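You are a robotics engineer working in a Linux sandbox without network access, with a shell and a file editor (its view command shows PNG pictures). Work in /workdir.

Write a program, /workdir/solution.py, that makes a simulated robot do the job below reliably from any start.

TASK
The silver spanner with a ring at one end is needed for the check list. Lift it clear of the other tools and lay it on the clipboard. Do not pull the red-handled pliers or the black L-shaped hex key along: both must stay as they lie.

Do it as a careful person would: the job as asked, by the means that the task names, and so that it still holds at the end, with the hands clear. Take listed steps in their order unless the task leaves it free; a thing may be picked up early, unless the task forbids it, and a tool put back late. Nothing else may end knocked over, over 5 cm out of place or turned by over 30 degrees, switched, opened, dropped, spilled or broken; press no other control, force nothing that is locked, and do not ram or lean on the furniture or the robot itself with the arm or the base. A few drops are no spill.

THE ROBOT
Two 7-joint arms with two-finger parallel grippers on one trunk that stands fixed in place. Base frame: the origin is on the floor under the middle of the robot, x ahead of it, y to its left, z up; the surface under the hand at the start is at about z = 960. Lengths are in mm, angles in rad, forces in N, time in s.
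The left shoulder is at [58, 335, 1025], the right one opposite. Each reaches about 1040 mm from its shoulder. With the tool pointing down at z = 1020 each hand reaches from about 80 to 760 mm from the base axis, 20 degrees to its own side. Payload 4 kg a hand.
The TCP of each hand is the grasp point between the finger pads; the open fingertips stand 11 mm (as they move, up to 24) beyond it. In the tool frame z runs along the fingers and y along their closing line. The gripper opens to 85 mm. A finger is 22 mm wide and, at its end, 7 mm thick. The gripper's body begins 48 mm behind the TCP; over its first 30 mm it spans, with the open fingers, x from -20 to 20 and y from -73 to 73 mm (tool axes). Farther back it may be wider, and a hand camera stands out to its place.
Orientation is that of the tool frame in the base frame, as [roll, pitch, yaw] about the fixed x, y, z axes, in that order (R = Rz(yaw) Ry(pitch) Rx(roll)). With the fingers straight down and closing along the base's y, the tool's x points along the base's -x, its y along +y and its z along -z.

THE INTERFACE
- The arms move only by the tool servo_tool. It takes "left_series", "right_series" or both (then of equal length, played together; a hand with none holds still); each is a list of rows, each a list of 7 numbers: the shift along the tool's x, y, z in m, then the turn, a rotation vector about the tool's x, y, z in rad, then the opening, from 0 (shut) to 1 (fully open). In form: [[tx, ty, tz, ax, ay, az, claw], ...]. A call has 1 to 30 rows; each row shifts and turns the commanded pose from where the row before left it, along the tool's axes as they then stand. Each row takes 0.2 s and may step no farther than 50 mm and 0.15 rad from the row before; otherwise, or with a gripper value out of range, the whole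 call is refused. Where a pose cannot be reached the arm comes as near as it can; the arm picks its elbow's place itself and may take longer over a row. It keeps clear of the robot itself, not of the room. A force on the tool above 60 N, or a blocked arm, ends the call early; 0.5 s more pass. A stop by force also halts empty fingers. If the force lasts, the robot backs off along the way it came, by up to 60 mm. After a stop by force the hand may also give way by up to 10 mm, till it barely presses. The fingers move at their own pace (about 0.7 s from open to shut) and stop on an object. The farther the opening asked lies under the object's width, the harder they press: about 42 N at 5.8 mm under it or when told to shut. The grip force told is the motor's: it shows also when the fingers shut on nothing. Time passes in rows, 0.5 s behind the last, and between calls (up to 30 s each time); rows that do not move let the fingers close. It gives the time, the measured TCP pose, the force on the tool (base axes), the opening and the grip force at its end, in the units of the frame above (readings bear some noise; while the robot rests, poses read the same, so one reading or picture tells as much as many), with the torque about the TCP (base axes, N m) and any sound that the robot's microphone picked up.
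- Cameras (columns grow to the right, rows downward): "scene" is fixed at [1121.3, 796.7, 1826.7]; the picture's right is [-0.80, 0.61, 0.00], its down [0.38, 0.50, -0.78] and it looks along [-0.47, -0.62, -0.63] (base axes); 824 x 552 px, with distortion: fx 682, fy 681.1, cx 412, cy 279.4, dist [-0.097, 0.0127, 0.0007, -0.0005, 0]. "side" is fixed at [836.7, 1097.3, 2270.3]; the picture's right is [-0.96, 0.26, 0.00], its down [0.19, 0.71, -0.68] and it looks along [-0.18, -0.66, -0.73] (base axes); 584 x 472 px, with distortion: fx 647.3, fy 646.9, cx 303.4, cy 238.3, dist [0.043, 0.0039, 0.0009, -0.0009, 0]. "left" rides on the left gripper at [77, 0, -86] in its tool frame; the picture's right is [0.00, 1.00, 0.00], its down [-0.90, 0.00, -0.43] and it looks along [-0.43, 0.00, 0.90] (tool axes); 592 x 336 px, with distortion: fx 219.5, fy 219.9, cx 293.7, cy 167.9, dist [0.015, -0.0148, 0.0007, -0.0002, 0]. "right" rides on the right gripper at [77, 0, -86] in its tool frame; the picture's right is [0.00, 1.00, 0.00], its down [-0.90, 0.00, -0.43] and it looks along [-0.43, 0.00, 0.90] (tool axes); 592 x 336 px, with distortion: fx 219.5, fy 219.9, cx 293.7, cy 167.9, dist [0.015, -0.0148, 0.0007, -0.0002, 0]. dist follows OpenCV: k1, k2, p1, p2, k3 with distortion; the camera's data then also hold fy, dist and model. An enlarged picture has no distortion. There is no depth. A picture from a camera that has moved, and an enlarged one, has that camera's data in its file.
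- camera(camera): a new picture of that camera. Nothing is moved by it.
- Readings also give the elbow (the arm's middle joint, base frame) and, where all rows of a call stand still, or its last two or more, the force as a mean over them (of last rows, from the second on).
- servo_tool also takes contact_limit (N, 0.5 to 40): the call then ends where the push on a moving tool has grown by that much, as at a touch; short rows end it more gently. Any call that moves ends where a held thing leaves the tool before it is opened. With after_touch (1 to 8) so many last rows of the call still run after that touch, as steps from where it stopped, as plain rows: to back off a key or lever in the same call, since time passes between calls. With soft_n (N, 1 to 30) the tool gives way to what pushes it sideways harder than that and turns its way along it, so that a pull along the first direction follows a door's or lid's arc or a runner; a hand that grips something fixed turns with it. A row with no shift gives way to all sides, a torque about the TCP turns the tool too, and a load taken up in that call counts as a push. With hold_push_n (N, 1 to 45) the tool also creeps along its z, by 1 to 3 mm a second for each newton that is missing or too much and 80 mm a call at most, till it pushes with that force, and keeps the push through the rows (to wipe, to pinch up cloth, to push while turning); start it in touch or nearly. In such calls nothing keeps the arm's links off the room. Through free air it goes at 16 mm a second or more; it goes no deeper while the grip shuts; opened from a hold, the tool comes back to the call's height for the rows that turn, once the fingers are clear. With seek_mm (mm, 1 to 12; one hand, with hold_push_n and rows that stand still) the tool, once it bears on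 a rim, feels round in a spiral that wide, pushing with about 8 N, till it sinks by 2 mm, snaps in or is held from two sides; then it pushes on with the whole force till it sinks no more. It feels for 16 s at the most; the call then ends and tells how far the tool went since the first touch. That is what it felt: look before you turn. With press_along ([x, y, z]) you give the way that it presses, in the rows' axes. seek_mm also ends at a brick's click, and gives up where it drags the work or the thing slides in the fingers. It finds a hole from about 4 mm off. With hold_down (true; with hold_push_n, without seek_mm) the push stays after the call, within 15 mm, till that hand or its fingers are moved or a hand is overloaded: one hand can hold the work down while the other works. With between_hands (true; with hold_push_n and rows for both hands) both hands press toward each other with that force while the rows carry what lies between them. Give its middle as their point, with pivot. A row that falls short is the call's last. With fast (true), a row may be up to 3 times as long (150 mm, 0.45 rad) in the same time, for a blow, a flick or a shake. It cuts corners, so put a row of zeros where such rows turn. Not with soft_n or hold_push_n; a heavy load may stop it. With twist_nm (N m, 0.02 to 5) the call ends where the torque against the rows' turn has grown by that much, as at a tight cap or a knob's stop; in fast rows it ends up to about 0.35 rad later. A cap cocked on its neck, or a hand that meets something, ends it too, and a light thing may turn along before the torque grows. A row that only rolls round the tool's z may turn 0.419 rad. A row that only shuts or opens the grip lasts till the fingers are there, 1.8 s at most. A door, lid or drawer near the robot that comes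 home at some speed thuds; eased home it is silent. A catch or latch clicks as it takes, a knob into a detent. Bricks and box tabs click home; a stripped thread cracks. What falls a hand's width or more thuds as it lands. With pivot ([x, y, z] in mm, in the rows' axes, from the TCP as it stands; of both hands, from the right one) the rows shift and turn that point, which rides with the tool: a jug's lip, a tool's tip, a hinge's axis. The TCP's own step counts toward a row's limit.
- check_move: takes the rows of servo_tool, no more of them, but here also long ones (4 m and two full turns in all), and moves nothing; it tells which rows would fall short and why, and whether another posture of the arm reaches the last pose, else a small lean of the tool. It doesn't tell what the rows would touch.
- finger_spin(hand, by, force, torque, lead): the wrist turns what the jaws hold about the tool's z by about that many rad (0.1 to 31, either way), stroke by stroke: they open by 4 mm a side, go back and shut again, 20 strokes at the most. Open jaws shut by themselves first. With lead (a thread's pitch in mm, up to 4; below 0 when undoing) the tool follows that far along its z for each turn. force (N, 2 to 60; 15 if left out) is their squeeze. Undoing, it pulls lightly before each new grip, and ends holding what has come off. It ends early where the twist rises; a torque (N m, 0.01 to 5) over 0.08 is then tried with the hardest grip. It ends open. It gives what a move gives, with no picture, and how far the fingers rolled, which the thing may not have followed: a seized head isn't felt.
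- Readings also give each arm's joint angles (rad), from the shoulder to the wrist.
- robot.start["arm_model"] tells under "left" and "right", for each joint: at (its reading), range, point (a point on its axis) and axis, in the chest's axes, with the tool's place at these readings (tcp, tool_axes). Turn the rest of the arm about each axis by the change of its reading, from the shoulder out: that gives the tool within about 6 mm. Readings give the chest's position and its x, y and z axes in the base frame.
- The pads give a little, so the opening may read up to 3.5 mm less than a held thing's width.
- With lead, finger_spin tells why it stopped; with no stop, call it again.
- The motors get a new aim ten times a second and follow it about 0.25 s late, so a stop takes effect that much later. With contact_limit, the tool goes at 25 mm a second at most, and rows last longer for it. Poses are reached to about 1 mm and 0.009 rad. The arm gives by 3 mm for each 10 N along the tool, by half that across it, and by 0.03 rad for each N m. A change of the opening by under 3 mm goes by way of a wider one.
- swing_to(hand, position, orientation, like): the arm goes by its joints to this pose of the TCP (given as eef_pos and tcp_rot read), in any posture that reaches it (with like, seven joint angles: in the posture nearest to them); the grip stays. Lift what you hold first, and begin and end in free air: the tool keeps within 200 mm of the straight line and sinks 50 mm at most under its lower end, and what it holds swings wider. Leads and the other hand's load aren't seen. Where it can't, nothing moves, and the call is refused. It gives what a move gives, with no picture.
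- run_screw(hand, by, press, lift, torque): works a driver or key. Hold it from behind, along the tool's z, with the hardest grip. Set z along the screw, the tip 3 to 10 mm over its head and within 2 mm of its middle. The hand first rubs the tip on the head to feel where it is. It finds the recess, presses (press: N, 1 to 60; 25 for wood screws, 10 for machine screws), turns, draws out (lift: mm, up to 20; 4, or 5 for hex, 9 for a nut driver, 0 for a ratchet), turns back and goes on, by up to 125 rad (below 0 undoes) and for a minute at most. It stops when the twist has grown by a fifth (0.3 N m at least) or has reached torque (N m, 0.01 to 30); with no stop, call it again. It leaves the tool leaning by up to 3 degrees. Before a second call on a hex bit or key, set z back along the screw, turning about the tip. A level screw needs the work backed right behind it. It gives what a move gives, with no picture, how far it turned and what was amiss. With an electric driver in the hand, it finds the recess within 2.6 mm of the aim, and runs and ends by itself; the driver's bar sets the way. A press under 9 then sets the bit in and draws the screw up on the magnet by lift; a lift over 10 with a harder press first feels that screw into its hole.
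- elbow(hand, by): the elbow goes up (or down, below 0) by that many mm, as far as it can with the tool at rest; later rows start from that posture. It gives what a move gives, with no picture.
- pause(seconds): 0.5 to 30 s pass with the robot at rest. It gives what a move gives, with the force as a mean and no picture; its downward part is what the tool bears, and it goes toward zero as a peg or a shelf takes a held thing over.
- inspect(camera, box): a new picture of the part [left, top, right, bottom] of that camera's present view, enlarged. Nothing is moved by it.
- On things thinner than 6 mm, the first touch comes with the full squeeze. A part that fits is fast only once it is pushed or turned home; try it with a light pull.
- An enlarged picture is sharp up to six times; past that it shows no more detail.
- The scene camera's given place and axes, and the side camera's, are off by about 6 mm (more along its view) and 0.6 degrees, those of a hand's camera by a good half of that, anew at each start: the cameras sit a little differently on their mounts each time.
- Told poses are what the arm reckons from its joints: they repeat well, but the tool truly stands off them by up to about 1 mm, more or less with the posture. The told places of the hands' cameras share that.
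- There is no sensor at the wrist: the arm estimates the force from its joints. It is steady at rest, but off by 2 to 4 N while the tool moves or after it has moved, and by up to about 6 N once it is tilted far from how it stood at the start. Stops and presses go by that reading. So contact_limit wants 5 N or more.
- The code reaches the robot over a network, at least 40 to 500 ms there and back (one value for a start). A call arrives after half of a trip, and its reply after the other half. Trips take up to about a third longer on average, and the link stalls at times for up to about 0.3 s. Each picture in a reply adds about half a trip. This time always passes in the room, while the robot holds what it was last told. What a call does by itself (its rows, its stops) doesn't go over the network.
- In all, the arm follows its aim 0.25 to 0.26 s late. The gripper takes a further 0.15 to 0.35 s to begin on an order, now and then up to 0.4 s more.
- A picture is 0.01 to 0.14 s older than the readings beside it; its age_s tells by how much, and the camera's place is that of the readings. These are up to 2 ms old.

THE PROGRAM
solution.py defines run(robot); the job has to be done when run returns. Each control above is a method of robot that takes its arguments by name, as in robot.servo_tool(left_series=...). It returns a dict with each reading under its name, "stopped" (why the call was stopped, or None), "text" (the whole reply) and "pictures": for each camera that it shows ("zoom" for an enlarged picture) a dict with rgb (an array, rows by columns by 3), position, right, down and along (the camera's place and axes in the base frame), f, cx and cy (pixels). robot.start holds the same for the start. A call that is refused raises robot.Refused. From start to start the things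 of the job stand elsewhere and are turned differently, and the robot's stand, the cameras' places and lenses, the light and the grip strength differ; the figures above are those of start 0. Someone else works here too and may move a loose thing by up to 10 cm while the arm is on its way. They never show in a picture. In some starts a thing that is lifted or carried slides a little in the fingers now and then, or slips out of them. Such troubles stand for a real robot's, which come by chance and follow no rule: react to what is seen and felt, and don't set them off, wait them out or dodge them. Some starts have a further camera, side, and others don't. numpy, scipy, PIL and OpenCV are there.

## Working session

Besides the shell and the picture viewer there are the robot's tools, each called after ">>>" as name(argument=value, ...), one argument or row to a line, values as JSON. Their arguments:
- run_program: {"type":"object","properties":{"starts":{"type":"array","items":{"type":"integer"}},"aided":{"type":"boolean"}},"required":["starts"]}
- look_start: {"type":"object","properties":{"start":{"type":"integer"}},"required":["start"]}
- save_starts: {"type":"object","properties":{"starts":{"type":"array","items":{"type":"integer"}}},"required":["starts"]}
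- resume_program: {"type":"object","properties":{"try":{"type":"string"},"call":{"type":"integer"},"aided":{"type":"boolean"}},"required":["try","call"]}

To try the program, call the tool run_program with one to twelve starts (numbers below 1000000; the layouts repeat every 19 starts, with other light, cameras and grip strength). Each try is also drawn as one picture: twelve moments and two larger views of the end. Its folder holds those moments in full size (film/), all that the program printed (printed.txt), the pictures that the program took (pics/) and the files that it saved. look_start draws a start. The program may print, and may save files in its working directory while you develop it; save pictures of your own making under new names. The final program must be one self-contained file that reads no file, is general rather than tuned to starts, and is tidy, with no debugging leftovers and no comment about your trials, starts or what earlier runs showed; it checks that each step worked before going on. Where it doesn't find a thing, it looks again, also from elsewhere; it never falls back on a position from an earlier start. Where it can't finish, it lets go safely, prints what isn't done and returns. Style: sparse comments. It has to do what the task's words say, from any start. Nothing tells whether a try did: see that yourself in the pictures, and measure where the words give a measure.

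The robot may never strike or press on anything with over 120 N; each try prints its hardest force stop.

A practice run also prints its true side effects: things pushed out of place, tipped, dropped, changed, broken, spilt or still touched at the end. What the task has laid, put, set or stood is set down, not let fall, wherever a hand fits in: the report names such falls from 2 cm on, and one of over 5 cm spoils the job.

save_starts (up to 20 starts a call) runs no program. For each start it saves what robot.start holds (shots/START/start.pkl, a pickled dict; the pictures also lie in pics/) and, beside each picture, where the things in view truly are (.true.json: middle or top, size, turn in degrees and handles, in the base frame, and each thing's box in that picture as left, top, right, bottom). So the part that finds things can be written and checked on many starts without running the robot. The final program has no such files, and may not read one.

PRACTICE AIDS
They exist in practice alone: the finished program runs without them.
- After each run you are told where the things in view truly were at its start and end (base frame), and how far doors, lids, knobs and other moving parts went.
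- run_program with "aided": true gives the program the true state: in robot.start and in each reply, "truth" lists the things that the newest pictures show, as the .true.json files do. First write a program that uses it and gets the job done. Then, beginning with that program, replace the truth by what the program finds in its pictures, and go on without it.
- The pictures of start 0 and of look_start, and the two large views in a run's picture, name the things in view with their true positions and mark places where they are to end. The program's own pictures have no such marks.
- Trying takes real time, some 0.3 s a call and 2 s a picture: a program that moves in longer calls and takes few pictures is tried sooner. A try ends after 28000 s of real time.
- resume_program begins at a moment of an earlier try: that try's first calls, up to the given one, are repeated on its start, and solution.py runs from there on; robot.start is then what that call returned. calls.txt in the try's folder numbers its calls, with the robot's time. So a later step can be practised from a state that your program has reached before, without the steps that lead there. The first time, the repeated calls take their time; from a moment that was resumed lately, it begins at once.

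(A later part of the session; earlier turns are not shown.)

View /tmp/m_scene0.png

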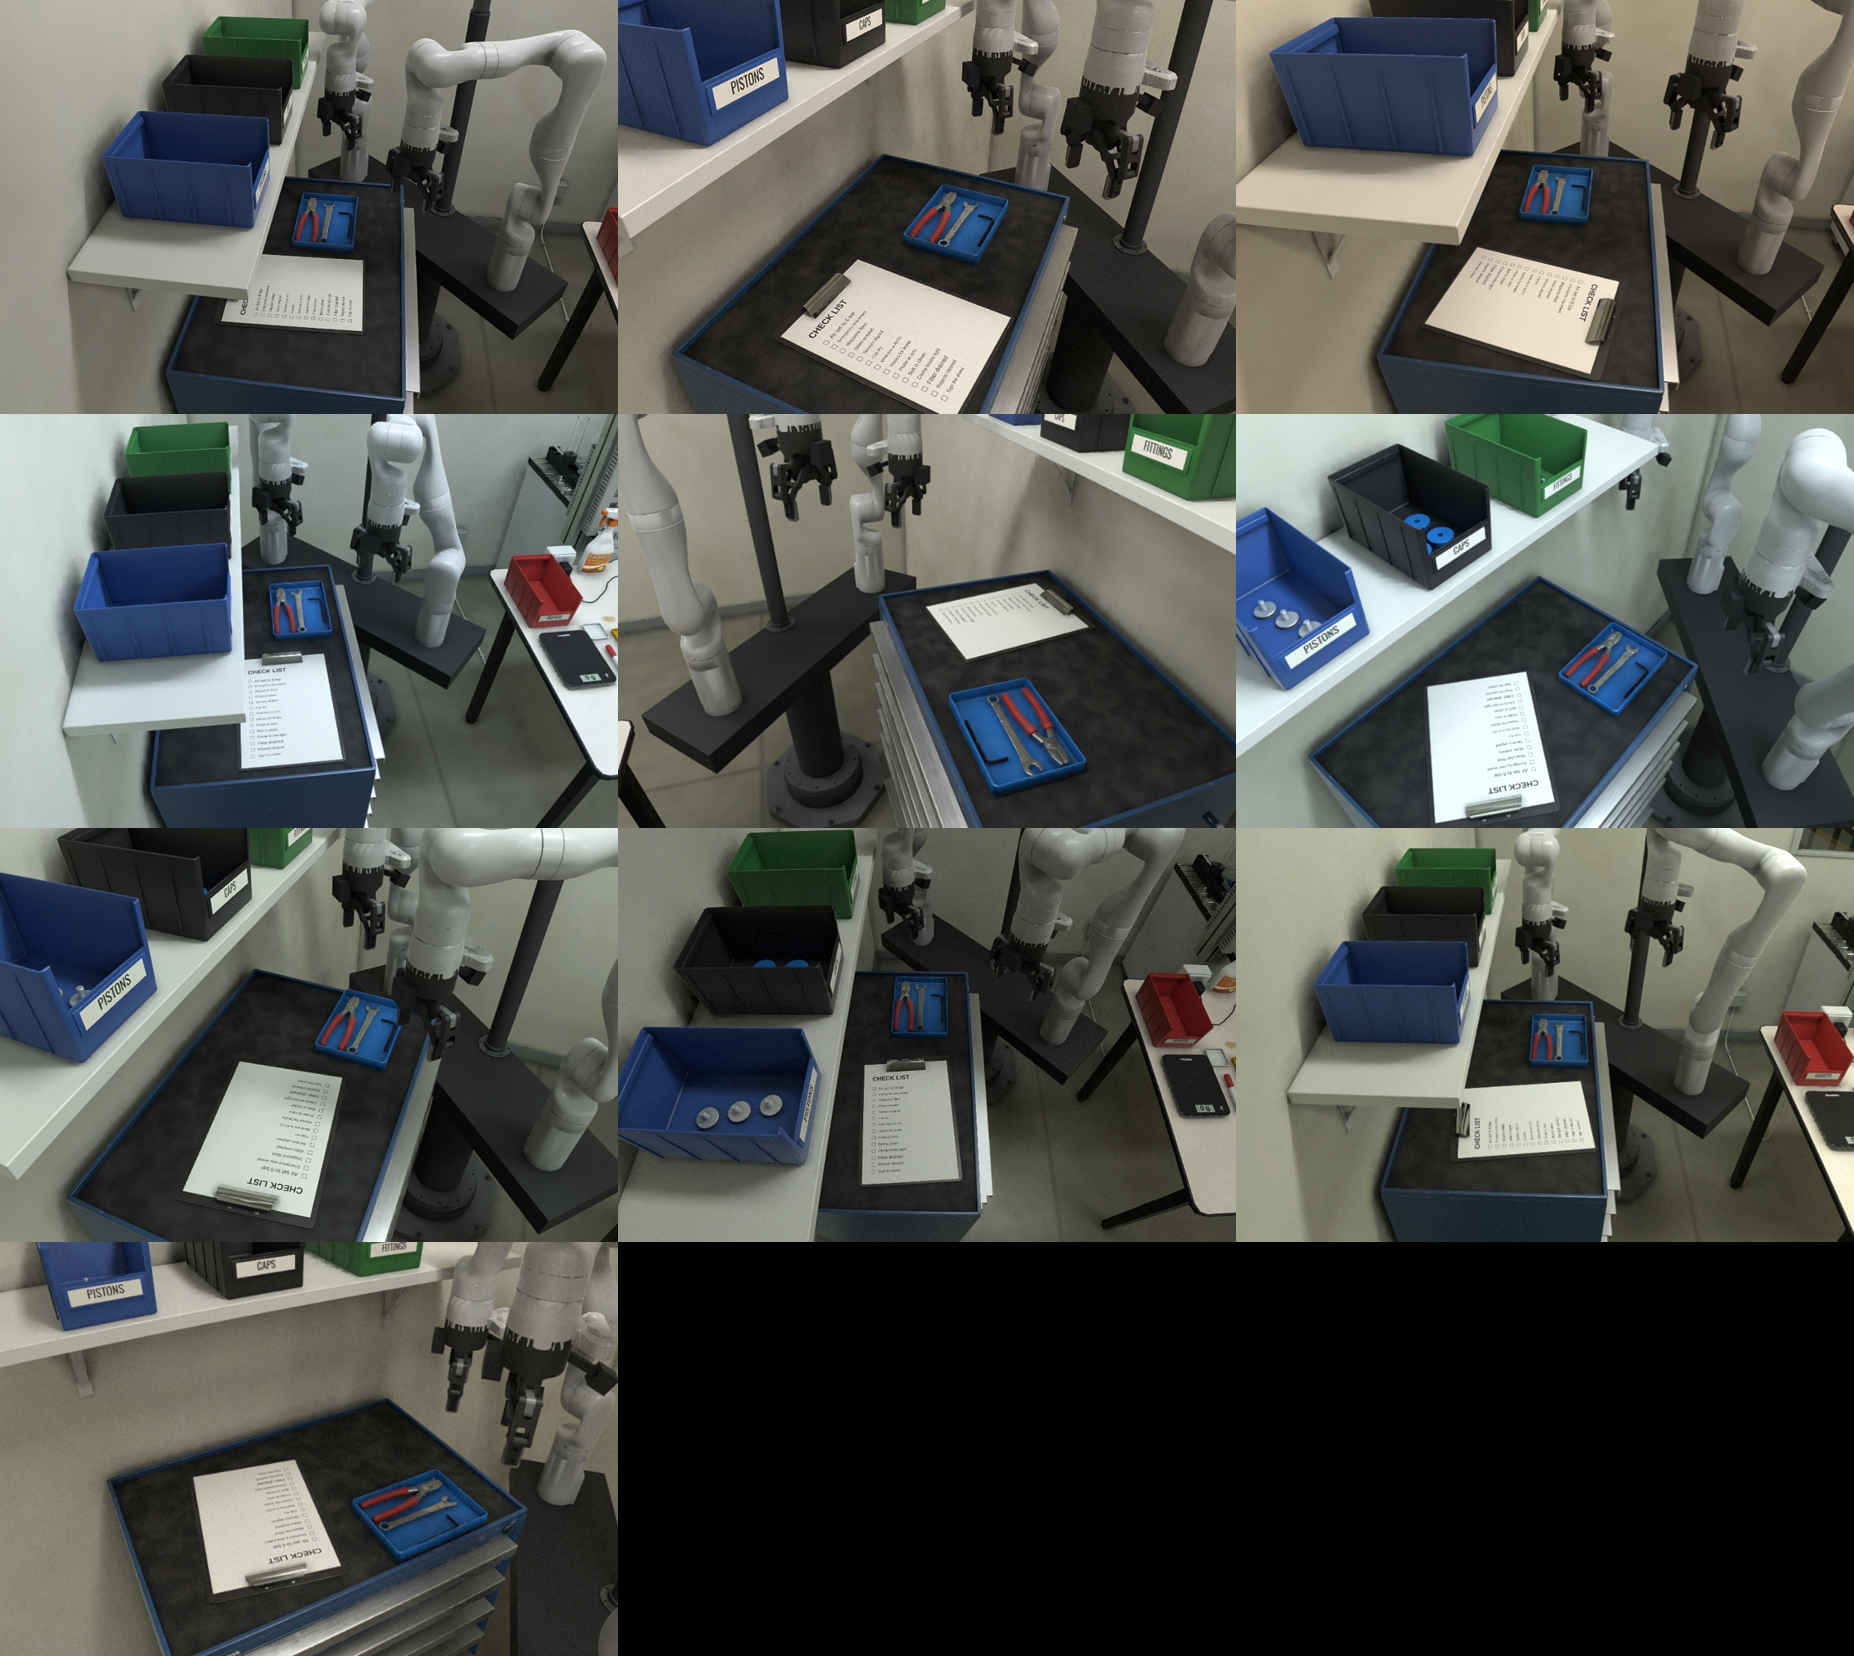

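View /tmp/m_scene1.png

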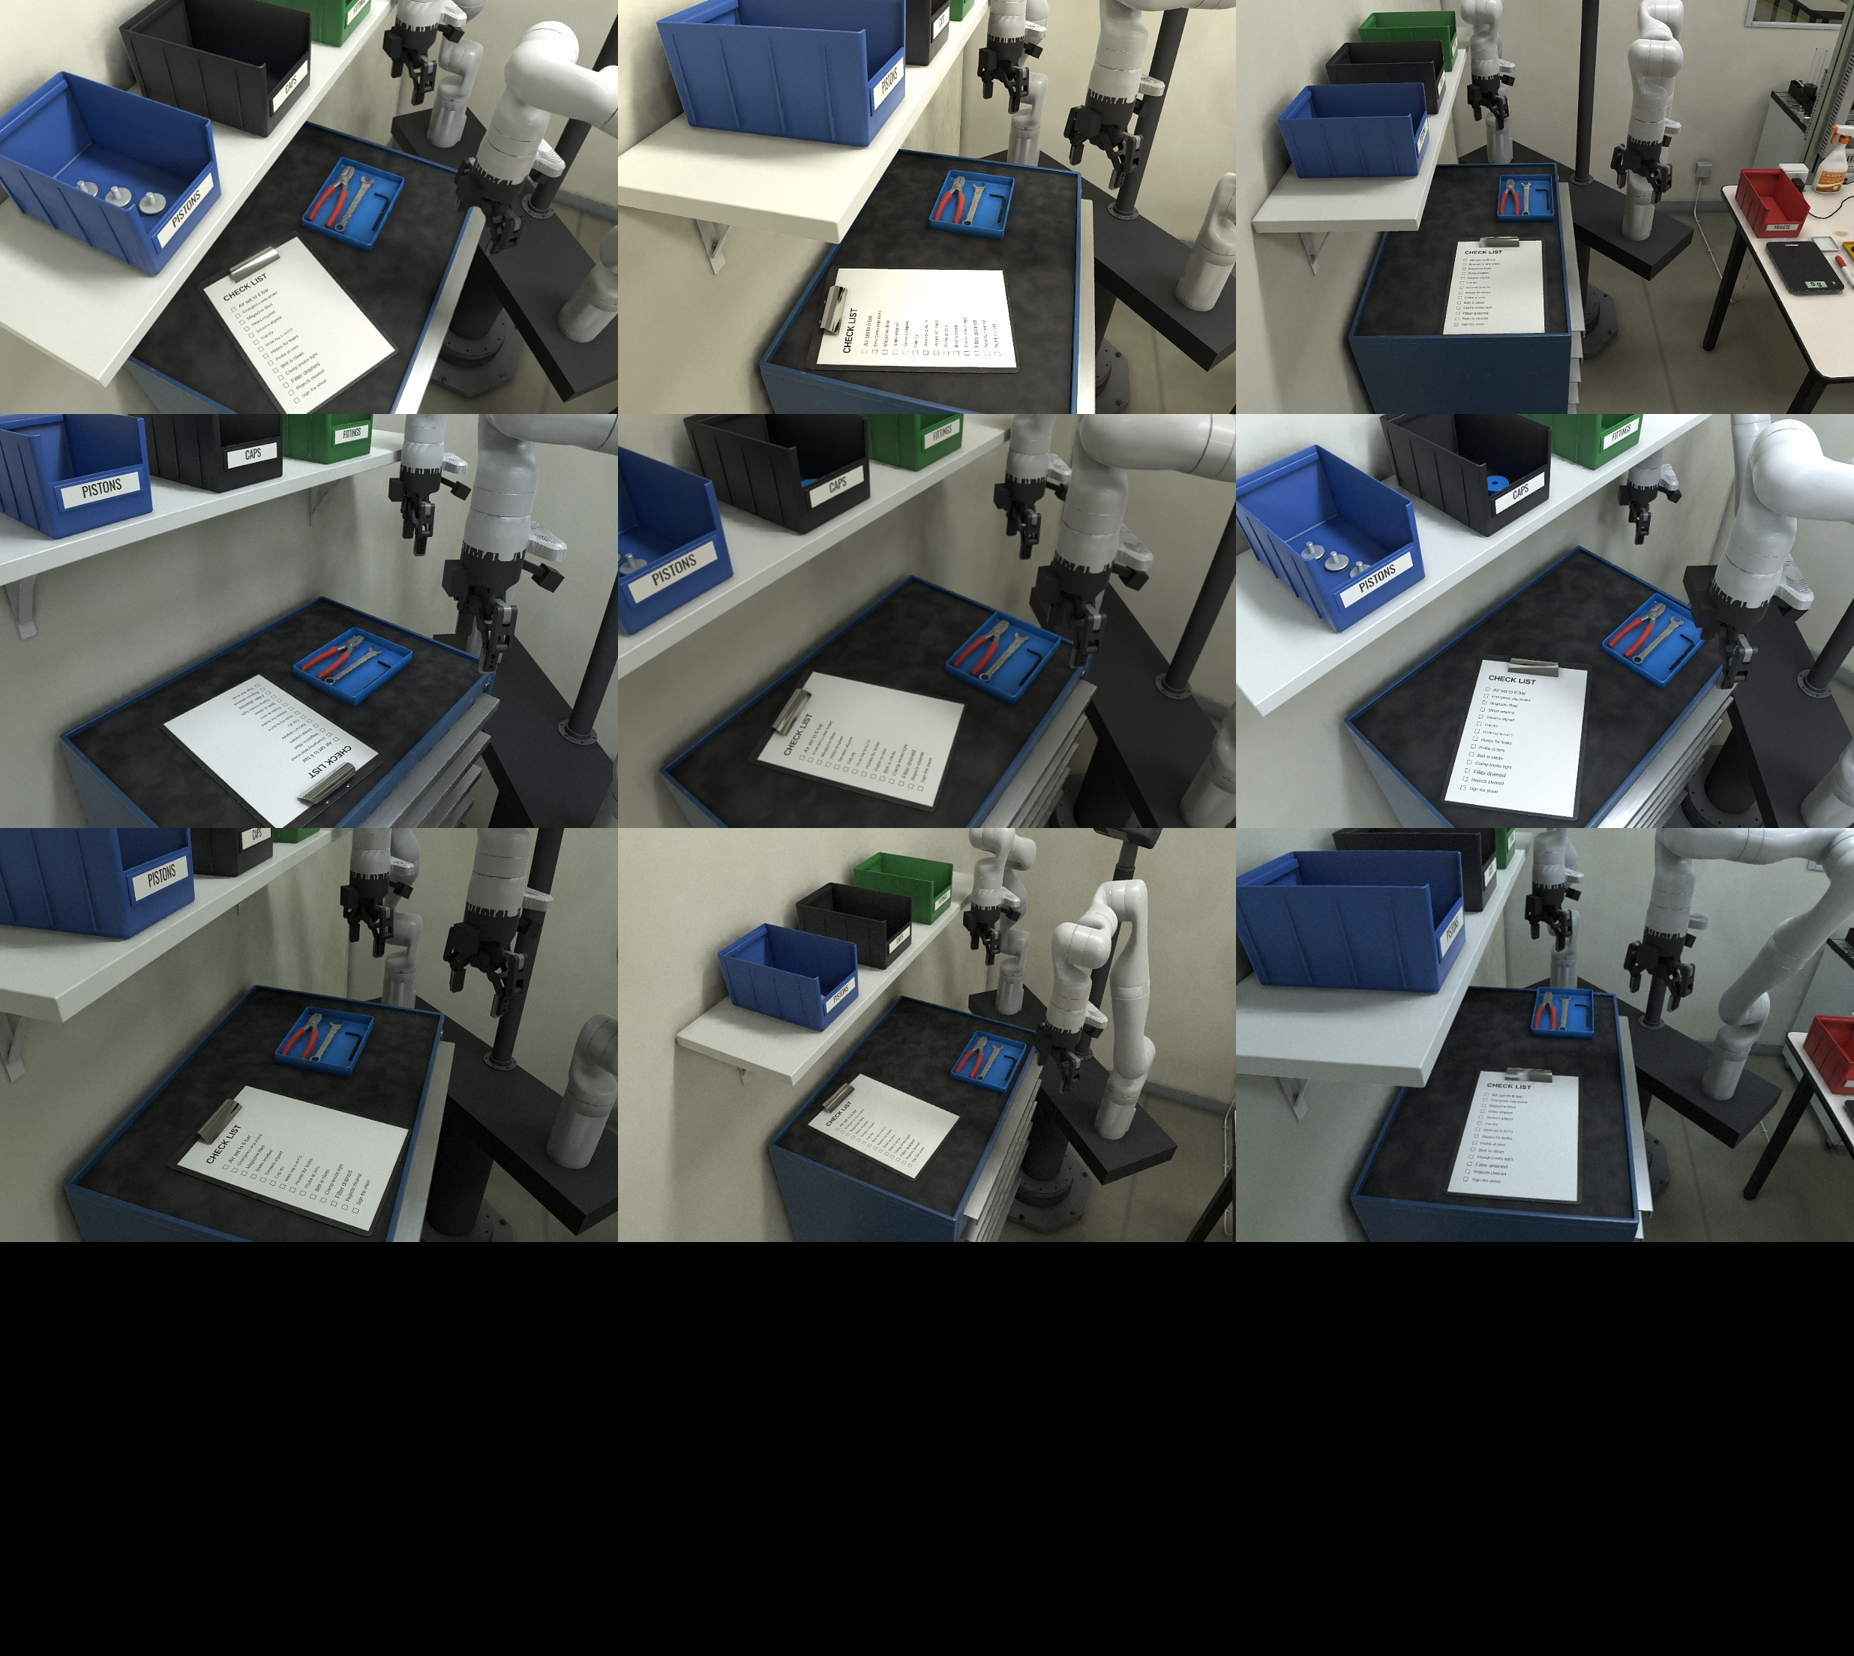

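```bash
mkdir -p /workdir/dev; cd /workdir/dev; cat > util.py <<'EOF'
import pickle,json,glob,numpy as np,cv2
from PIL import Image
def load(i):
    s=pickle.load(open(f'/workdir/shots/{i}/start.pkl','rb'))
    T={}
    for f in glob.glob(f'/workdir/shots/{i}/pics/*.true.json'):
        for t in json.load(open(f))['things']: T[t['name']]=t
    return s,T
def loadpic(path):
    p=json.load(open(path[:-4]+'.json'))
    for k in ('position','right','down','along','dist'):
        if k in p: p[k]=np.array(p[k],float)
    p['rgb']=np.array(Image.open(path).convert('RGB'))
    return p
def project(p,P):
    d=np.asarray(P,float)-p['position']
    z=d@p['along']; x=d@p['right']/z; y=d@p['down']/z
    k=p.get('dist'); 
    if k is not None:
        r2=x*x+y*y; g=1+k[0]*r2+k[1]*r2*r2+k[4]*r2**3
        x,y=x*g+2*k[2]*x*y+k[3]*(r2+2*x*x), y*g+k[2]*(r2+2*y*y)+2*k[3]*x*y
    return np.stack([p['f']*x+p['cx'],p.get('fy',p['f'])*y+p['cy']],-1)
def ortho(p,c,ang,size,z,res=1.0):
    u=np.array([np.cos(ang),np.sin(ang),0]); v=np.array([np.sin(ang),-np.cos(ang),0])
    a=(np.arange(int(size[0]/res))*res-size[0]/2); b=(np.arange(int(size[1]/res))*res-size[1]/2)
    P=np.array([c[0],c[1],z])+a[None,:,None]*u+b[:,None,None]*v
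    q=project(p,P).astype(np.float32)
    return cv2.remap(p['rgb'],q[...,0],q[...,1],cv2.INTER_CUBIC)
EOF
python3 -c "
from util import *
rows=[]
for i in (0,5,10,4):
    s,T=load(i)
    d=T['top tool cabinet drawer']; print(i,d['centre'],d['axis'],d['handles'])
    ang=np.arctan2(d['axis'][1],d['axis'][0])+np.pi/2
    r=[]
    for cam,z in (('side',965),('side',1360),('scene',1360)):
        im=ortho(s['pictures'][cam],d['centre'],ang,(1200,900),z,2.0).copy()
        for k in range(-400,401,100):
            cv2.line(im,(0,225+k//2),(600,225+k//2),(255,255,0) if k else (255,0,0),1)
        for k in range(-600,601,100):
            cv2.line(im,(300+k//2,0),(300+k//2,450),(255,255,0) if k else (255,0,0),1)
        r.append(im)
    rows.append(np.hstack(r))
Image.fromarray(np.vstack(rows)).save('/tmp/o.png')
for i in range(19):
    s,T=load(i)
    d=T['top tool cabinet drawer']; v=np.array(d['axis'][:2]);v/=np.linalg.norm(v); u=np.array([v[1],-v[0]]); c=np.array(d['centre'][:2])
    f=lambda p:np.round([(np.array(p[:2])-c)@u,(np.array(p[:2])-c)@v])
    print(i,c,'sp',f(T['spanner']['centre']),'cb',f(T['clipboard']['centre']),'L',f(s['left_eef_pos']),'R',f(s['right_eef_pos']),[ (k[:5],f(T[k]['centre'])) for k in T if 'bin' in k])
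"
```

```text
0 [531.0, 176.0, 872.0] [-0.71, 0.71, 0.0] [[416.0, 291.0, 912.0]]Traceback (most recent call last):
  File "<string>", line 6, in <module>
    d=T['top tool cabinet drawer']; print(i,d['centre'],d['axis'],d['handles'])
      ~^^^^^^^^^^^^^^^^^^^^^^^^^^^
KeyError: 'top tool cabinet drawer'
```

View /tmp/o.png

```text
The path /tmp/o.png does not exist. Please provide a valid path.
```

```bash
cd /workdir/dev; python3 -c "
from util import *
for i in range(19):
    s,T=load(i)
    print(i,[(k,T[k]['centre'],T[k]['axis']) for k in T if 'drawer' in k][:1])
"
```

```text
0 [('top tool cabinet drawer', [531.0, 176.0, 872.0], [-0.71, 0.71, 0.0])]
1 [('top tool cabinet drawer', [531.0, 176.0, 872.0], [-0.71, 0.71, 0.0])]
2 [('top tool cabinet drawer', [531.0, 176.0, 872.0], [-0.71, 0.71, 0.0])]
3 [('top tool cabinet drawer', [531.0, 176.0, 872.0], [-0.71, 0.71, 0.0])]
4 []
5 []
6 [('top tool cabinet drawer', [531.0, 176.0, 872.0], [-0.71, 0.71, 0.0])]
7 [('top tool cabinet drawer', [567.0, 211.0, 872.0], [-0.71, 0.71, 0.0])]
8 [('top tool cabinet drawer', [531.0, 176.0, 872.0], [-0.71, 0.71, 0.0])]
9 [('top tool cabinet drawer', [531.0, 176.0, 872.0], [-0.71, 0.71, 0.0])]
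10 [('top tool cabinet drawer', [531.0, 176.0, 872.0], [-0.71, 0.71, 0.0])]
11 [('top tool cabinet drawer', [531.0, 176.0, 872.0], [-0.71, 0.71, 0.0])]
12 [('top tool cabinet drawer', [531.0, 247.0, 872.0], [-0.71, 0.71, 0.0])]
13 [('top tool cabinet drawer', [531.0, 176.0, 872.0], [-0.71, 0.71, 0.0])]
14 [('top tool cabinet drawer', [567.0, 211.0, 872.0], [-0.71, 0.71, 0.0])]
15 [('top tool cabinet drawer', [531.0, 176.0, 872.0], [-0.71, 0.71, 0.0])]
16 [('top tool cabinet drawer', [531.0, 176.0, 872.0], [-0.71, 0.71, 0.0])]
17 [('top tool cabinet drawer', [531.0, 247.0, 872.0], [-0.71, 0.71, 0.0])]
18 [('top tool cabinet drawer', [531.0, 176.0, 872.0], [-0.71, 0.71, 0.0])]
```

```bash
cd /workdir/dev; python3 -c "
from util import *
rows=[]
for i in (0,3,10,17):
    s,T=load(i)
    d=T['top tool cabinet drawer']; print(i,d['centre'],d['axis'],d['handles'])
    ang=np.arctan2(d['axis'][1],d['axis'][0])+np.pi/2
    r=[]
    for cam,z in (('side',965),('side',1360),('scene',1360)):
        im=ortho(s['pictures'][cam],d['centre'],ang,(1200,900),z,2.0).copy()
        for k in range(-400,401,100):
            cv2.line(im,(0,225+k//2),(600,225+k//2),(255,255,0) if k else (255,0,0),1)
        for k in range(-600,601,100):
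            cv2.line(im,(300+k//2,0),(300+k//2,450),(255,255,0) if k else (255,0,0),1)
        r.append(im)
    rows.append(np.hstack(r))
Image.fromarray(np.vstack(rows)).save('/tmp/o.png')
for i in range(19):
    s,T=load(i)
    if 'top tool cabinet drawer' not in T: continue
    d=T['top tool cabinet drawer']; v=np.array(d['axis'][:2]);v/=np.linalg.norm(v); u=np.array([v[1],-v[0]]); c=np.array(d['centre'][:2])
    f=lambda p:np.round([(np.array(p[:2])-c)@u,(np.array(p[:2])-c)@v])
    print(i,c,'sp',f(T['spanner']['centre']),'cb',f(T['clipboard']['centre']),'L',f(s['left_eef_pos']),'R',f(s['right_eef_pos']),[ (k[:5],f(T[k]['centre'])) for k in T if 'bin' in k])
"
```

```text
0 [531.0, 176.0, 872.0] [-0.71, 0.71, 0.0] [[416.0, 291.0, 912.0]]
3 [531.0, 176.0, 872.0] [-0.71, 0.71, 0.0] [[416.0, 291.0, 912.0]]
10 [531.0, 176.0, 872.0] [-0.71, 0.71, 0.0] [[416.0, 291.0, 912.0]]
17 [531.0, 247.0, 872.0] [-0.71, 0.71, 0.0] [[416.0, 362.0, 912.0]]
0 [531. 176.] sp [-150.  -68.] cb [  86. -117.] L [-58. 125.] R [-282.  -56.] [('top t', array([0., 0.])), ('green', array([-160., -222.])), ('secon', array([0., 0.])), ('black', array([  60., -221.]))]
1 [531. 176.] sp [-150.  -57.] cb [142. -52.] L [-46. 179.] R [-277.  -53.] [('green', array([-160., -222.])), ('top t', array([0., 0.]))]
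2 [531. 176.] sp [-150.  -88.] cb [ 185. -102.] L [-47. 173.] R [-295.  -64.] [('green', array([-160., -222.])), ('top t', array([0., 0.]))]
3 [531. 176.] sp [-150.   20.] cb [150. -40.] L [-44. 191.] R [-245.  -26.] [('green', array([-160., -222.])), ('top t', array([0., 0.])), ('black', array([  60., -221.])), ('secon', array([0., 0.]))]
6 [531. 176.] sp [-228.   -9.] cb [ 91. -82.] L [-58. 125.] R [-271.  -48.] [('top t', array([0., 0.])), ('green', array([-160., -222.])), ('secon', array([0., 0.])), ('black', array([  60., -221.]))]
7 [567. 211.] sp [-204.   -8.] cb [117. -30.] L [-92. 205.] R [-337.  -58.] [('green', array([-161., -221.])), ('top t', array([0., 0.]))]
8 [531. 176.] sp [-150.   31.] cb [125. -54.] L [-125.  237.] R [-252.  -32.] [('green', array([-160., -222.])), ('top t', array([0., 0.])), ('secon', array([0., 0.])), ('black', array([  60., -221.]))]
9 [531. 176.] sp [-150.   40.] cb [110. -86.] L [-127.  201.] R [-274.  -50.] [('green', array([-160., -222.])), ('top t', array([0., 0.]))]
10 [531. 176.] sp [-150.  -98.] cb [139. -93.] L [-51. 148.] R [-295.  -64.] [('green', array([-160., -222.])), ('top t', array([0., 0.])), ('secon', array([0., 0.])), ('black', array([  60., -221.]))]
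11 [531. 176.] sp [-150.  -93.] cb [ 176. -134.] L [-57. 125.] R [-308.  -73.] [('top t', array([0., 0.])), ('green', array([-160., -222.])), ('secon', array([0., 0.]))]
12 [531. 247.] sp [-151.   36.] cb [171. -30.] L [ 70. 295.] R [-285.  -67.] [('green', array([-160., -222.])), ('top t', array([0., 0.]))]
13 [531. 176.] sp [-151.  -87.] cb [109. -65.] L [-46. 182.] R [-299.  -67.] [('green', array([-160., -222.])), ('top t', array([0., 0.])), ('secon', array([0., 0.])), ('black', array([  60., -221.]))]
14 [567. 211.] sp [-221.   -8.] cb [  78. -117.] L [-105.  137.] R [-356.  -70.] [('top t', array([0., 0.])), ('green', array([-161., -221.])), ('secon', array([0., 0.]))]
15 [531. 176.] sp [-210.   -9.] cb [125. -76.] L [-51. 154.] R [-473. -250.] [('top t', array([0., 0.])), ('secon', array([0., 0.])), ('green', array([-160., -222.])), ('black', array([  60., -221.]))]
16 [531. 176.] sp [-150.  -85.] cb [150. -47.] L [-45. 183.] R [-262.  -40.] [('green', array([-160., -222.])), ('top t', array([0., 0.])), ('secon', array([0., 0.]))]
17 [531. 247.] sp [-150.   34.] cb [ 155. -132.] L [ 25. 222.] R [-271.  -51.] [('green', array([-160., -222.])), ('top t', array([0., 0.])), ('black', array([  59., -222.])), ('secon', array([0., 0.]))]
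18 [531. 176.] sp [-228.   -9.] cb [151. -72.] L [-48. 169.] R [-287.  -59.] [('top t', array([0., 0.])), ('green', array([-160., -222.])), ('secon', array([0., 0.]))]
```

View /tmp/o.png

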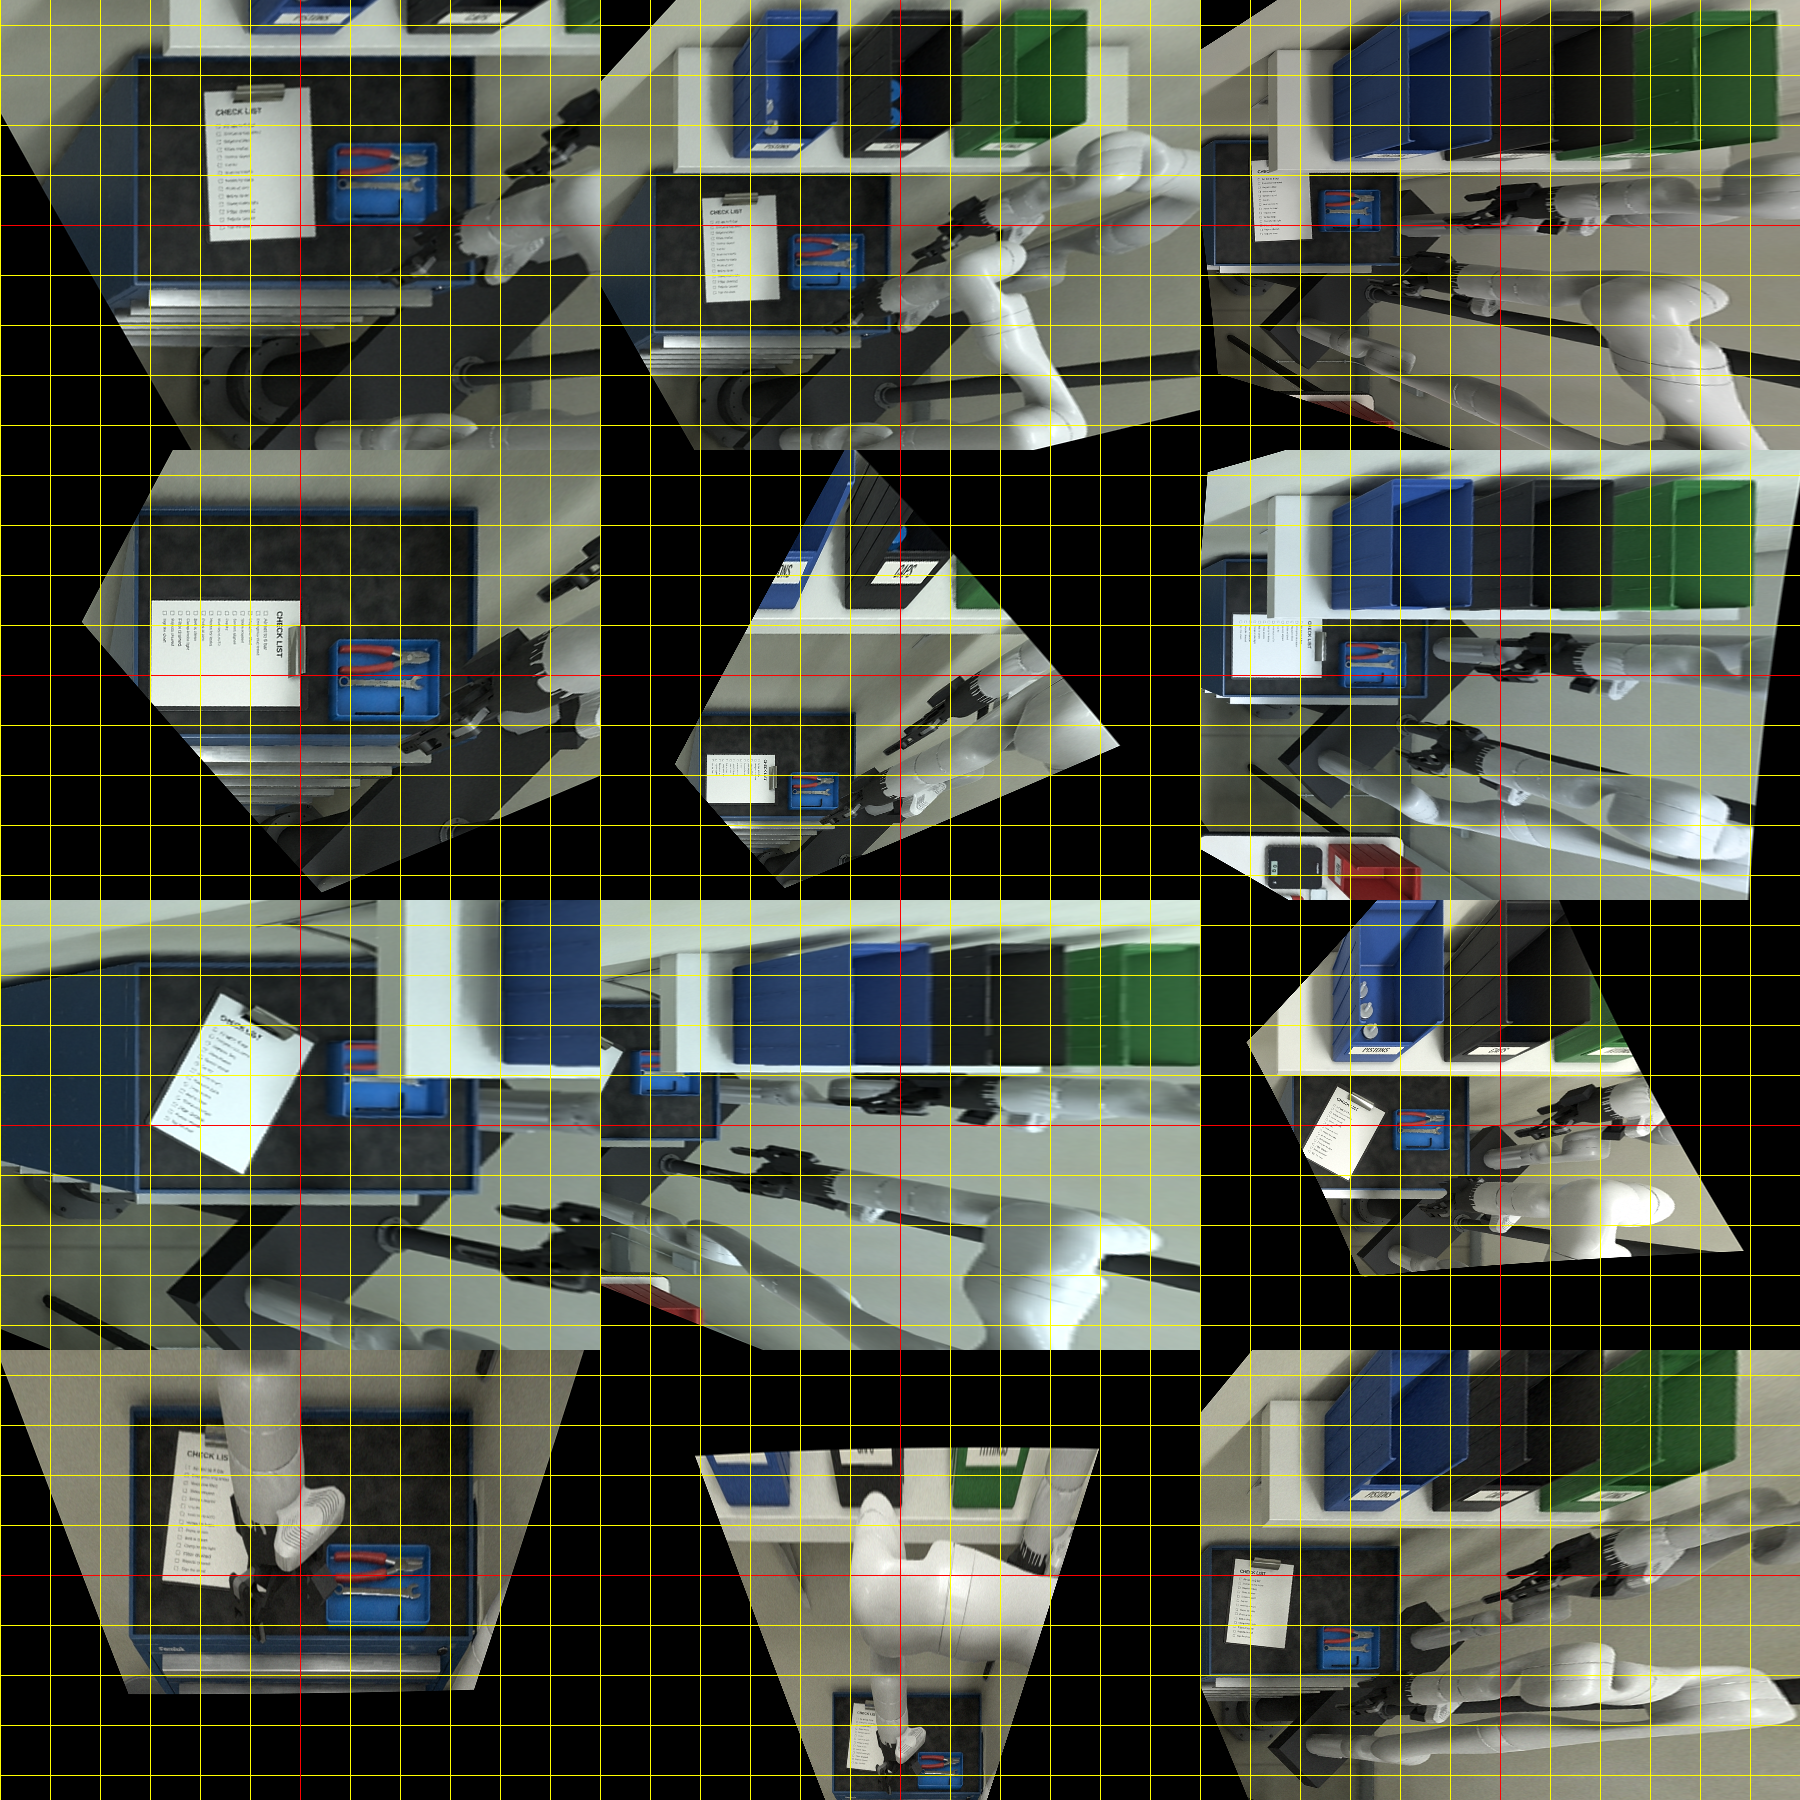

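```bash
cd /workdir; cat > solution.py <<'EOF'
import numpy as np, pickle
from scipy.spatial.transform import Rotation as Rot

Z = np.array([0, 0, 1.0])

class Arm:
    def __init__(s, robot, side):
        s.robot, s.side, s.r = robot, side, robot.start
        s.claw = 1.0
    @property
    def pos(s): return np.array(s.r[s.side + "_eef_pos"])
    @property
    def R(s): return Rot.from_euler("xyz", s.r[s.side + "_tcp_rot"]).as_matrix()
    def rows(s, p, R, step=30.0, turn=0.12):
        p0, R0 = s.pos, s.R
        rv = Rot.from_matrix(R0.T @ R).as_rotvec()
        n = int(max(1, np.ceil(np.linalg.norm(p - p0) / step), np.ceil(np.linalg.norm(rv) / turn)))
        out = []
        for i in range(n):
            Ri = R0 @ Rot.from_rotvec(rv * i / n).as_matrix()
            out.append([*(Ri.T @ (p - p0) / n / 1000), *(rv / n), s.claw])
        return [[float(x) for x in r] for r in out]
    def go(s, p, R, step=30.0, turn=0.12, **kw):
        rows = s.rows(np.array(p, float), R, step, turn)
        for i in range(0, len(rows), 30):
            s.r = s.robot.servo_tool(**{s.side + "_series": rows[i:i + 30]}, **kw)
            if s.r["stopped"]: break
        s.show(p)
    def grip(s, w):
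        s.claw = w / 85
        s.r = s.robot.servo_tool(**{s.side + "_series": [[0, 0, 0, 0, 0, 0, s.claw]]})
        s.show(None)
    def show(s, p):
        print(s.side, s.r["t"], "want", None if p is None else np.round(p, 1), "at", s.pos, s.r["stopped"], "F", s.r[s.side + "_force"], "w", s.r[s.side + "_width"], s.r[s.side + "_finger_force"], "q", s.r[s.side + "_joint angles"], "el", s.r[s.side + "_elbow"], list(s.r.get("pictures", {})))

def down(x, roll_to=None, roll=0.0):
    R = np.column_stack([x, np.cross(-Z, x), -Z])
    if roll:
        R = Rot.from_rotvec(np.cross(Z, roll_to) * roll).as_matrix() @ R
    return R

def run(robot):
    T = {t["name"]: t for t in robot.start["truth"]}
    sp = np.array(T["spanner"]["centre"]); cb = np.array(T["clipboard"]["centre"])
    u = np.array([1, 1, 0]) / 2 ** .5; v = np.array([-1, 1, 0]) / 2 ** .5
    L, Rr = Arm(robot, "left"), Arm(robot, "right")
    Rr.go(Rr.pos - 170 * u + 30 * v, Rr.R)
    print(Rr.r["text"])
    L.r = Rr.r
    L.go(sp + [0, 0, 130] + 40 * u, down(-u, v, 0.12))
    robot.camera(camera="left")
    r = robot.inspect(camera="left", box=[196, 40, 396, 240])
    print(r["text"], {k: (v_ if k != "rgb" else v_.shape) for k, v_ in r["pictures"]["zoom"].items()})
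    robot.camera(camera="scene")
    L.grip(26)
    L.go(sp + [0, 0, 70], down(-u, v, 0.09))
    robot.camera(camera="left")
    robot.inspect(camera="left", box=[196, 40, 396, 300])
    L.go(sp + [0, 0, 30], down(-u, v, 0.05), step=10)
    robot.camera(camera="left")
    L.go(sp + [0, 0, 5], down(-u, v, 0.05), step=1, contact_limit=6)
    print(L.r["text"])
    robot.camera(camera="left")
    robot.inspect(camera="left", box=[226, 140, 366, 280])
    robot.camera(camera="scene")
    L.go(L.pos + [0, 0, 3], L.R, step=2)
    L.grip(0)
    robot.camera(camera="left")
    L.go(L.pos + [0, 0, 40], down(-u, v, 0.12), step=8)
    robot.camera(camera="left")
    robot.camera(camera="scene")
    L.go([*(cb + 20 * v)[:2], L.pos[2]], down(-u, v, 0.2), step=20)
    robot.camera(camera="left")
    robot.camera(camera="scene")
    L.go([*(cb + 20 * v)[:2], 1000], L.R, step=8)
    L.go([*(cb + 20 * v)[:2], 975], L.R, step=1, contact_limit=6)
    print(L.r["text"])
    L.go(L.pos + [0, 0, 2], L.R, step=2)
    L.grip(30)
    robot.camera(camera="left")
    L.go(L.pos - 40 * L.R[:, 2], L.R, step=10)
    L.grip(85)
    L.go(L.pos + 80 * Z + 60 * v, L.R, step=20)
    robot.camera(camera="left")
    robot.camera(camera="scene")
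EOF
```

```text
(no output)
```

>>> run_program(
  starts=[0],
  aided=true,
)

```text
start 0: the program ran to its end; ended at 45 s after 34 calls; force stops 0; side effects: none; picture: runs/002_start0/film.png
truly, at the start (base frame, mm): spanner middle [473.0, 22.0, 968.0], turned -135.0 degrees; clipboard middle [675.0, 154.0, 969.0], turned -133.0 degrees; pliers middle [499.0, -5.0, 972.0], turned -135.0 degrees; hex key middle [441.0, 54.0, 966.0], turned -135.0 degrees; blue carry tray middle [473.0, 22.0, 972.0], turned -135.0 degrees; top tool cabinet drawer middle [531.0, 176.0, 872.0], slid to 0.0 (shut 0.0, open 375.0); green parts bin middle [575.0, -94.0, 1413.0], turned -135.0 degrees; second tool cabinet drawer middle [531.0, 176.0, 779.0], slid to 0.0 (shut 0.0, open 375.0); blue barrel cap middle [696.0, 63.0, 1369.0], turned 135.0 degrees; blue barrel cap middle [734.0, 25.0, 1369.0], turned 135.0 degrees; black parts bin middle [730.0, 62.0, 1413.0], turned -135.0 degrees
truly, at the end (base frame, mm): spanner middle [473.0, 22.0, 968.0], turned -135.0 degrees; clipboard middle [667.0, 161.0, 969.0], turned -132.0 degrees; pliers middle [499.0, -5.0, 972.0], turned -135.0 degrees; hex key middle [442.0, 54.0, 966.0], turned -135.0 degrees; top tool cabinet drawer middle [531.0, 176.0, 872.0], slid to 0.0 (shut 0.0, open 375.0); blue carry tray middle [474.0, 22.0, 972.0], turned -135.0 degrees; blue barrel cap middle [696.0, 63.0, 1369.0], turned 135.0 degrees; second tool cabinet drawer middle [531.0, 176.0, 779.0], slid to 0.0 (shut 0.0, open 375.0); blue barrel cap middle [734.0, 25.0, 1369.0], turned 135.0 degrees; black parts bin middle [730.0, 62.0, 1413.0], turned -135.0 degrees; silver piston middle [851.0, 238.0,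 1373.0], turned 135.0 degrees; silver piston middle [886.0, 217.0, 1373.0], turned 135.0 degrees; blue parts bin middle [886.0, 217.0, 1413.0], turned -135.0 degrees; green parts bin middle [575.0, -94.0, 1413.0], turned -135.0 degrees; third tool cabinet drawer middle [531.0, 176.0, 685.0], slid to 0.0 (shut 0.0, open 375.0)
truly, parts that move: top tool cabinet drawer slides from 0 (shut) to 375 (open) mm: 0 at the start, 0 to 0 on the way, 0 at the end; second tool cabinet drawer slides from 0 (shut) to 375 (open) mm: 0 at the start, 0 to 0 on the way, 0 at the end; third tool cabinet drawer slides from 0 (shut) to 375 (open) mm: 0 at the start, 0 to 0 on the way, 0 at the end; fourth tool cabinet drawer slides from 0 (shut) to 375 (open) mm: 0 at the start, 0 to 0 on the way, 0 at the end
1.482] el [251.2, 289.0, 1397.1] []
left 27.0 want [ 660.9  168.1 1041.2] at [ 660.5  167.6 1039.1] None F [-0.6, -0.1, -0.2] w 0.0 34.1 q [-0.045, 0.724, -0.6, 0.946, 0.309, 1.381, 1.93] el [335.8, 348.9, 1341.9] []
left 30.0 want [ 660.9  168.1 1000. ] at [ 660.9  169.3 1000. ] None F [0.1, 0.0, -0.6] w 0.0 33.8 q [-0.063, 0.738, -0.595, 1.052, 0.319, 1.267, 1.92] el [340.1, 353.9, 1337.9] []
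left 34.9 want [660.9 168.1 975. ] at [661.  169.1 987.7] stopped in row 20 (left hand): the force on the tool changed by as much as was asked; the commanded pose now lies on the row's line, as far along as the tool got F [-1.4, 0.9, 1.0] w 0.0 33.6 q [-0.066, 0.747, -0.592, 1.08, 0.323, 1.234, 1.916] el [342.1, 355.0, 1335.9] []
t: 34.9
left_eef_pos: [661.0, 169.1, 987.7]
left_tcp_rot: [-2.945, -0.003, -2.355]
left_force: [-1.4, 0.9, 1.0]
left_moment: [0.07, -0.22, 0.16]
left_width: 0.0
left_finger_force: 33.6
left_joint angles: [-0.066, 0.747, -0.592, 1.08, 0.323, 1.234, 1.916]
left_elbow: [342.1, 355.0, 1335.9]
right_eef_pos: [229.3, -161.7, 1140.3]
right_tcp_rot: [-3.14, 0.0, 3.141]
right_force: [-2.0, -1.0, -0.5]
right_moment: [0.14, -0.34, 0.04]
right_width: 85.2
right_finger_force: 0.0
right_joint angles: [0.67, -0.178, -0.082, 1.712, -0.014, 1.607, 2.389]
right_elbow: [5.0, -381.1, 1439.0]
left joints allow a turn about the tool's z of: [1.396, -5.585]
chest position: [0.1, 0.0, 1024.9]
chest axes: [[1.0, 0.0, 0.0], [0.0, 1.0, 0.0], [0.0, 0.0, 1.0]]
stopped in row 20 (left hand): the force on the tool changed by as much as was asked; the commanded pose now lies on the row's line, as far along as the tool got
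left 36.0 want [661.  169.1 989.7] at [661.1 168.8 990.3] None F [-1.6, 0.9, -0.3] w 0.0 33.7 q [-0.066, 0.744, -0.593, 1.077, 0.321, 1.239, 1.918] el [341.2, 354.8, 1337.0] []
left 37.7 want None at [661.2 168.7 990.5] None F [-1.1, -0.2, 2.8] w 30.0 0.1 q [-0.065, 0.744, -0.592, 1.077, 0.323, 1.237, 1.916] el [341.2, 354.8, 1337.0] []
left 39.9 want [ 655.7  174.3 1029.7] at [ 655.5  174.5 1028.9] None F [-0.8, -0.3, -0.6] w 30.0 0.1 q [-0.07, 0.71, -0.602, 1.012, 0.305, 1.332, 1.934] el [329.9, 355.0, 1346.0] []
left 41.8 want None at [ 655.5  174.9 1028.8] None F [-1.0, -0.6, 0.1] w 84.8 0.1 q [-0.07, 0.71, -0.602, 1.011, 0.305, 1.333, 1.934] el [330.1, 356.0, 1345.9] []
left 43.7 want [ 613.1  217.3 1108.8] at [ 613.1  217.2 1109.5] None F [0.1, -0.3, 0.5] w 84.8 0.1 q [-0.175, 0.569, -0.641, 0.998, 0.243, 1.484, 2.002] el [279.1, 376.0, 1380.9] []
```

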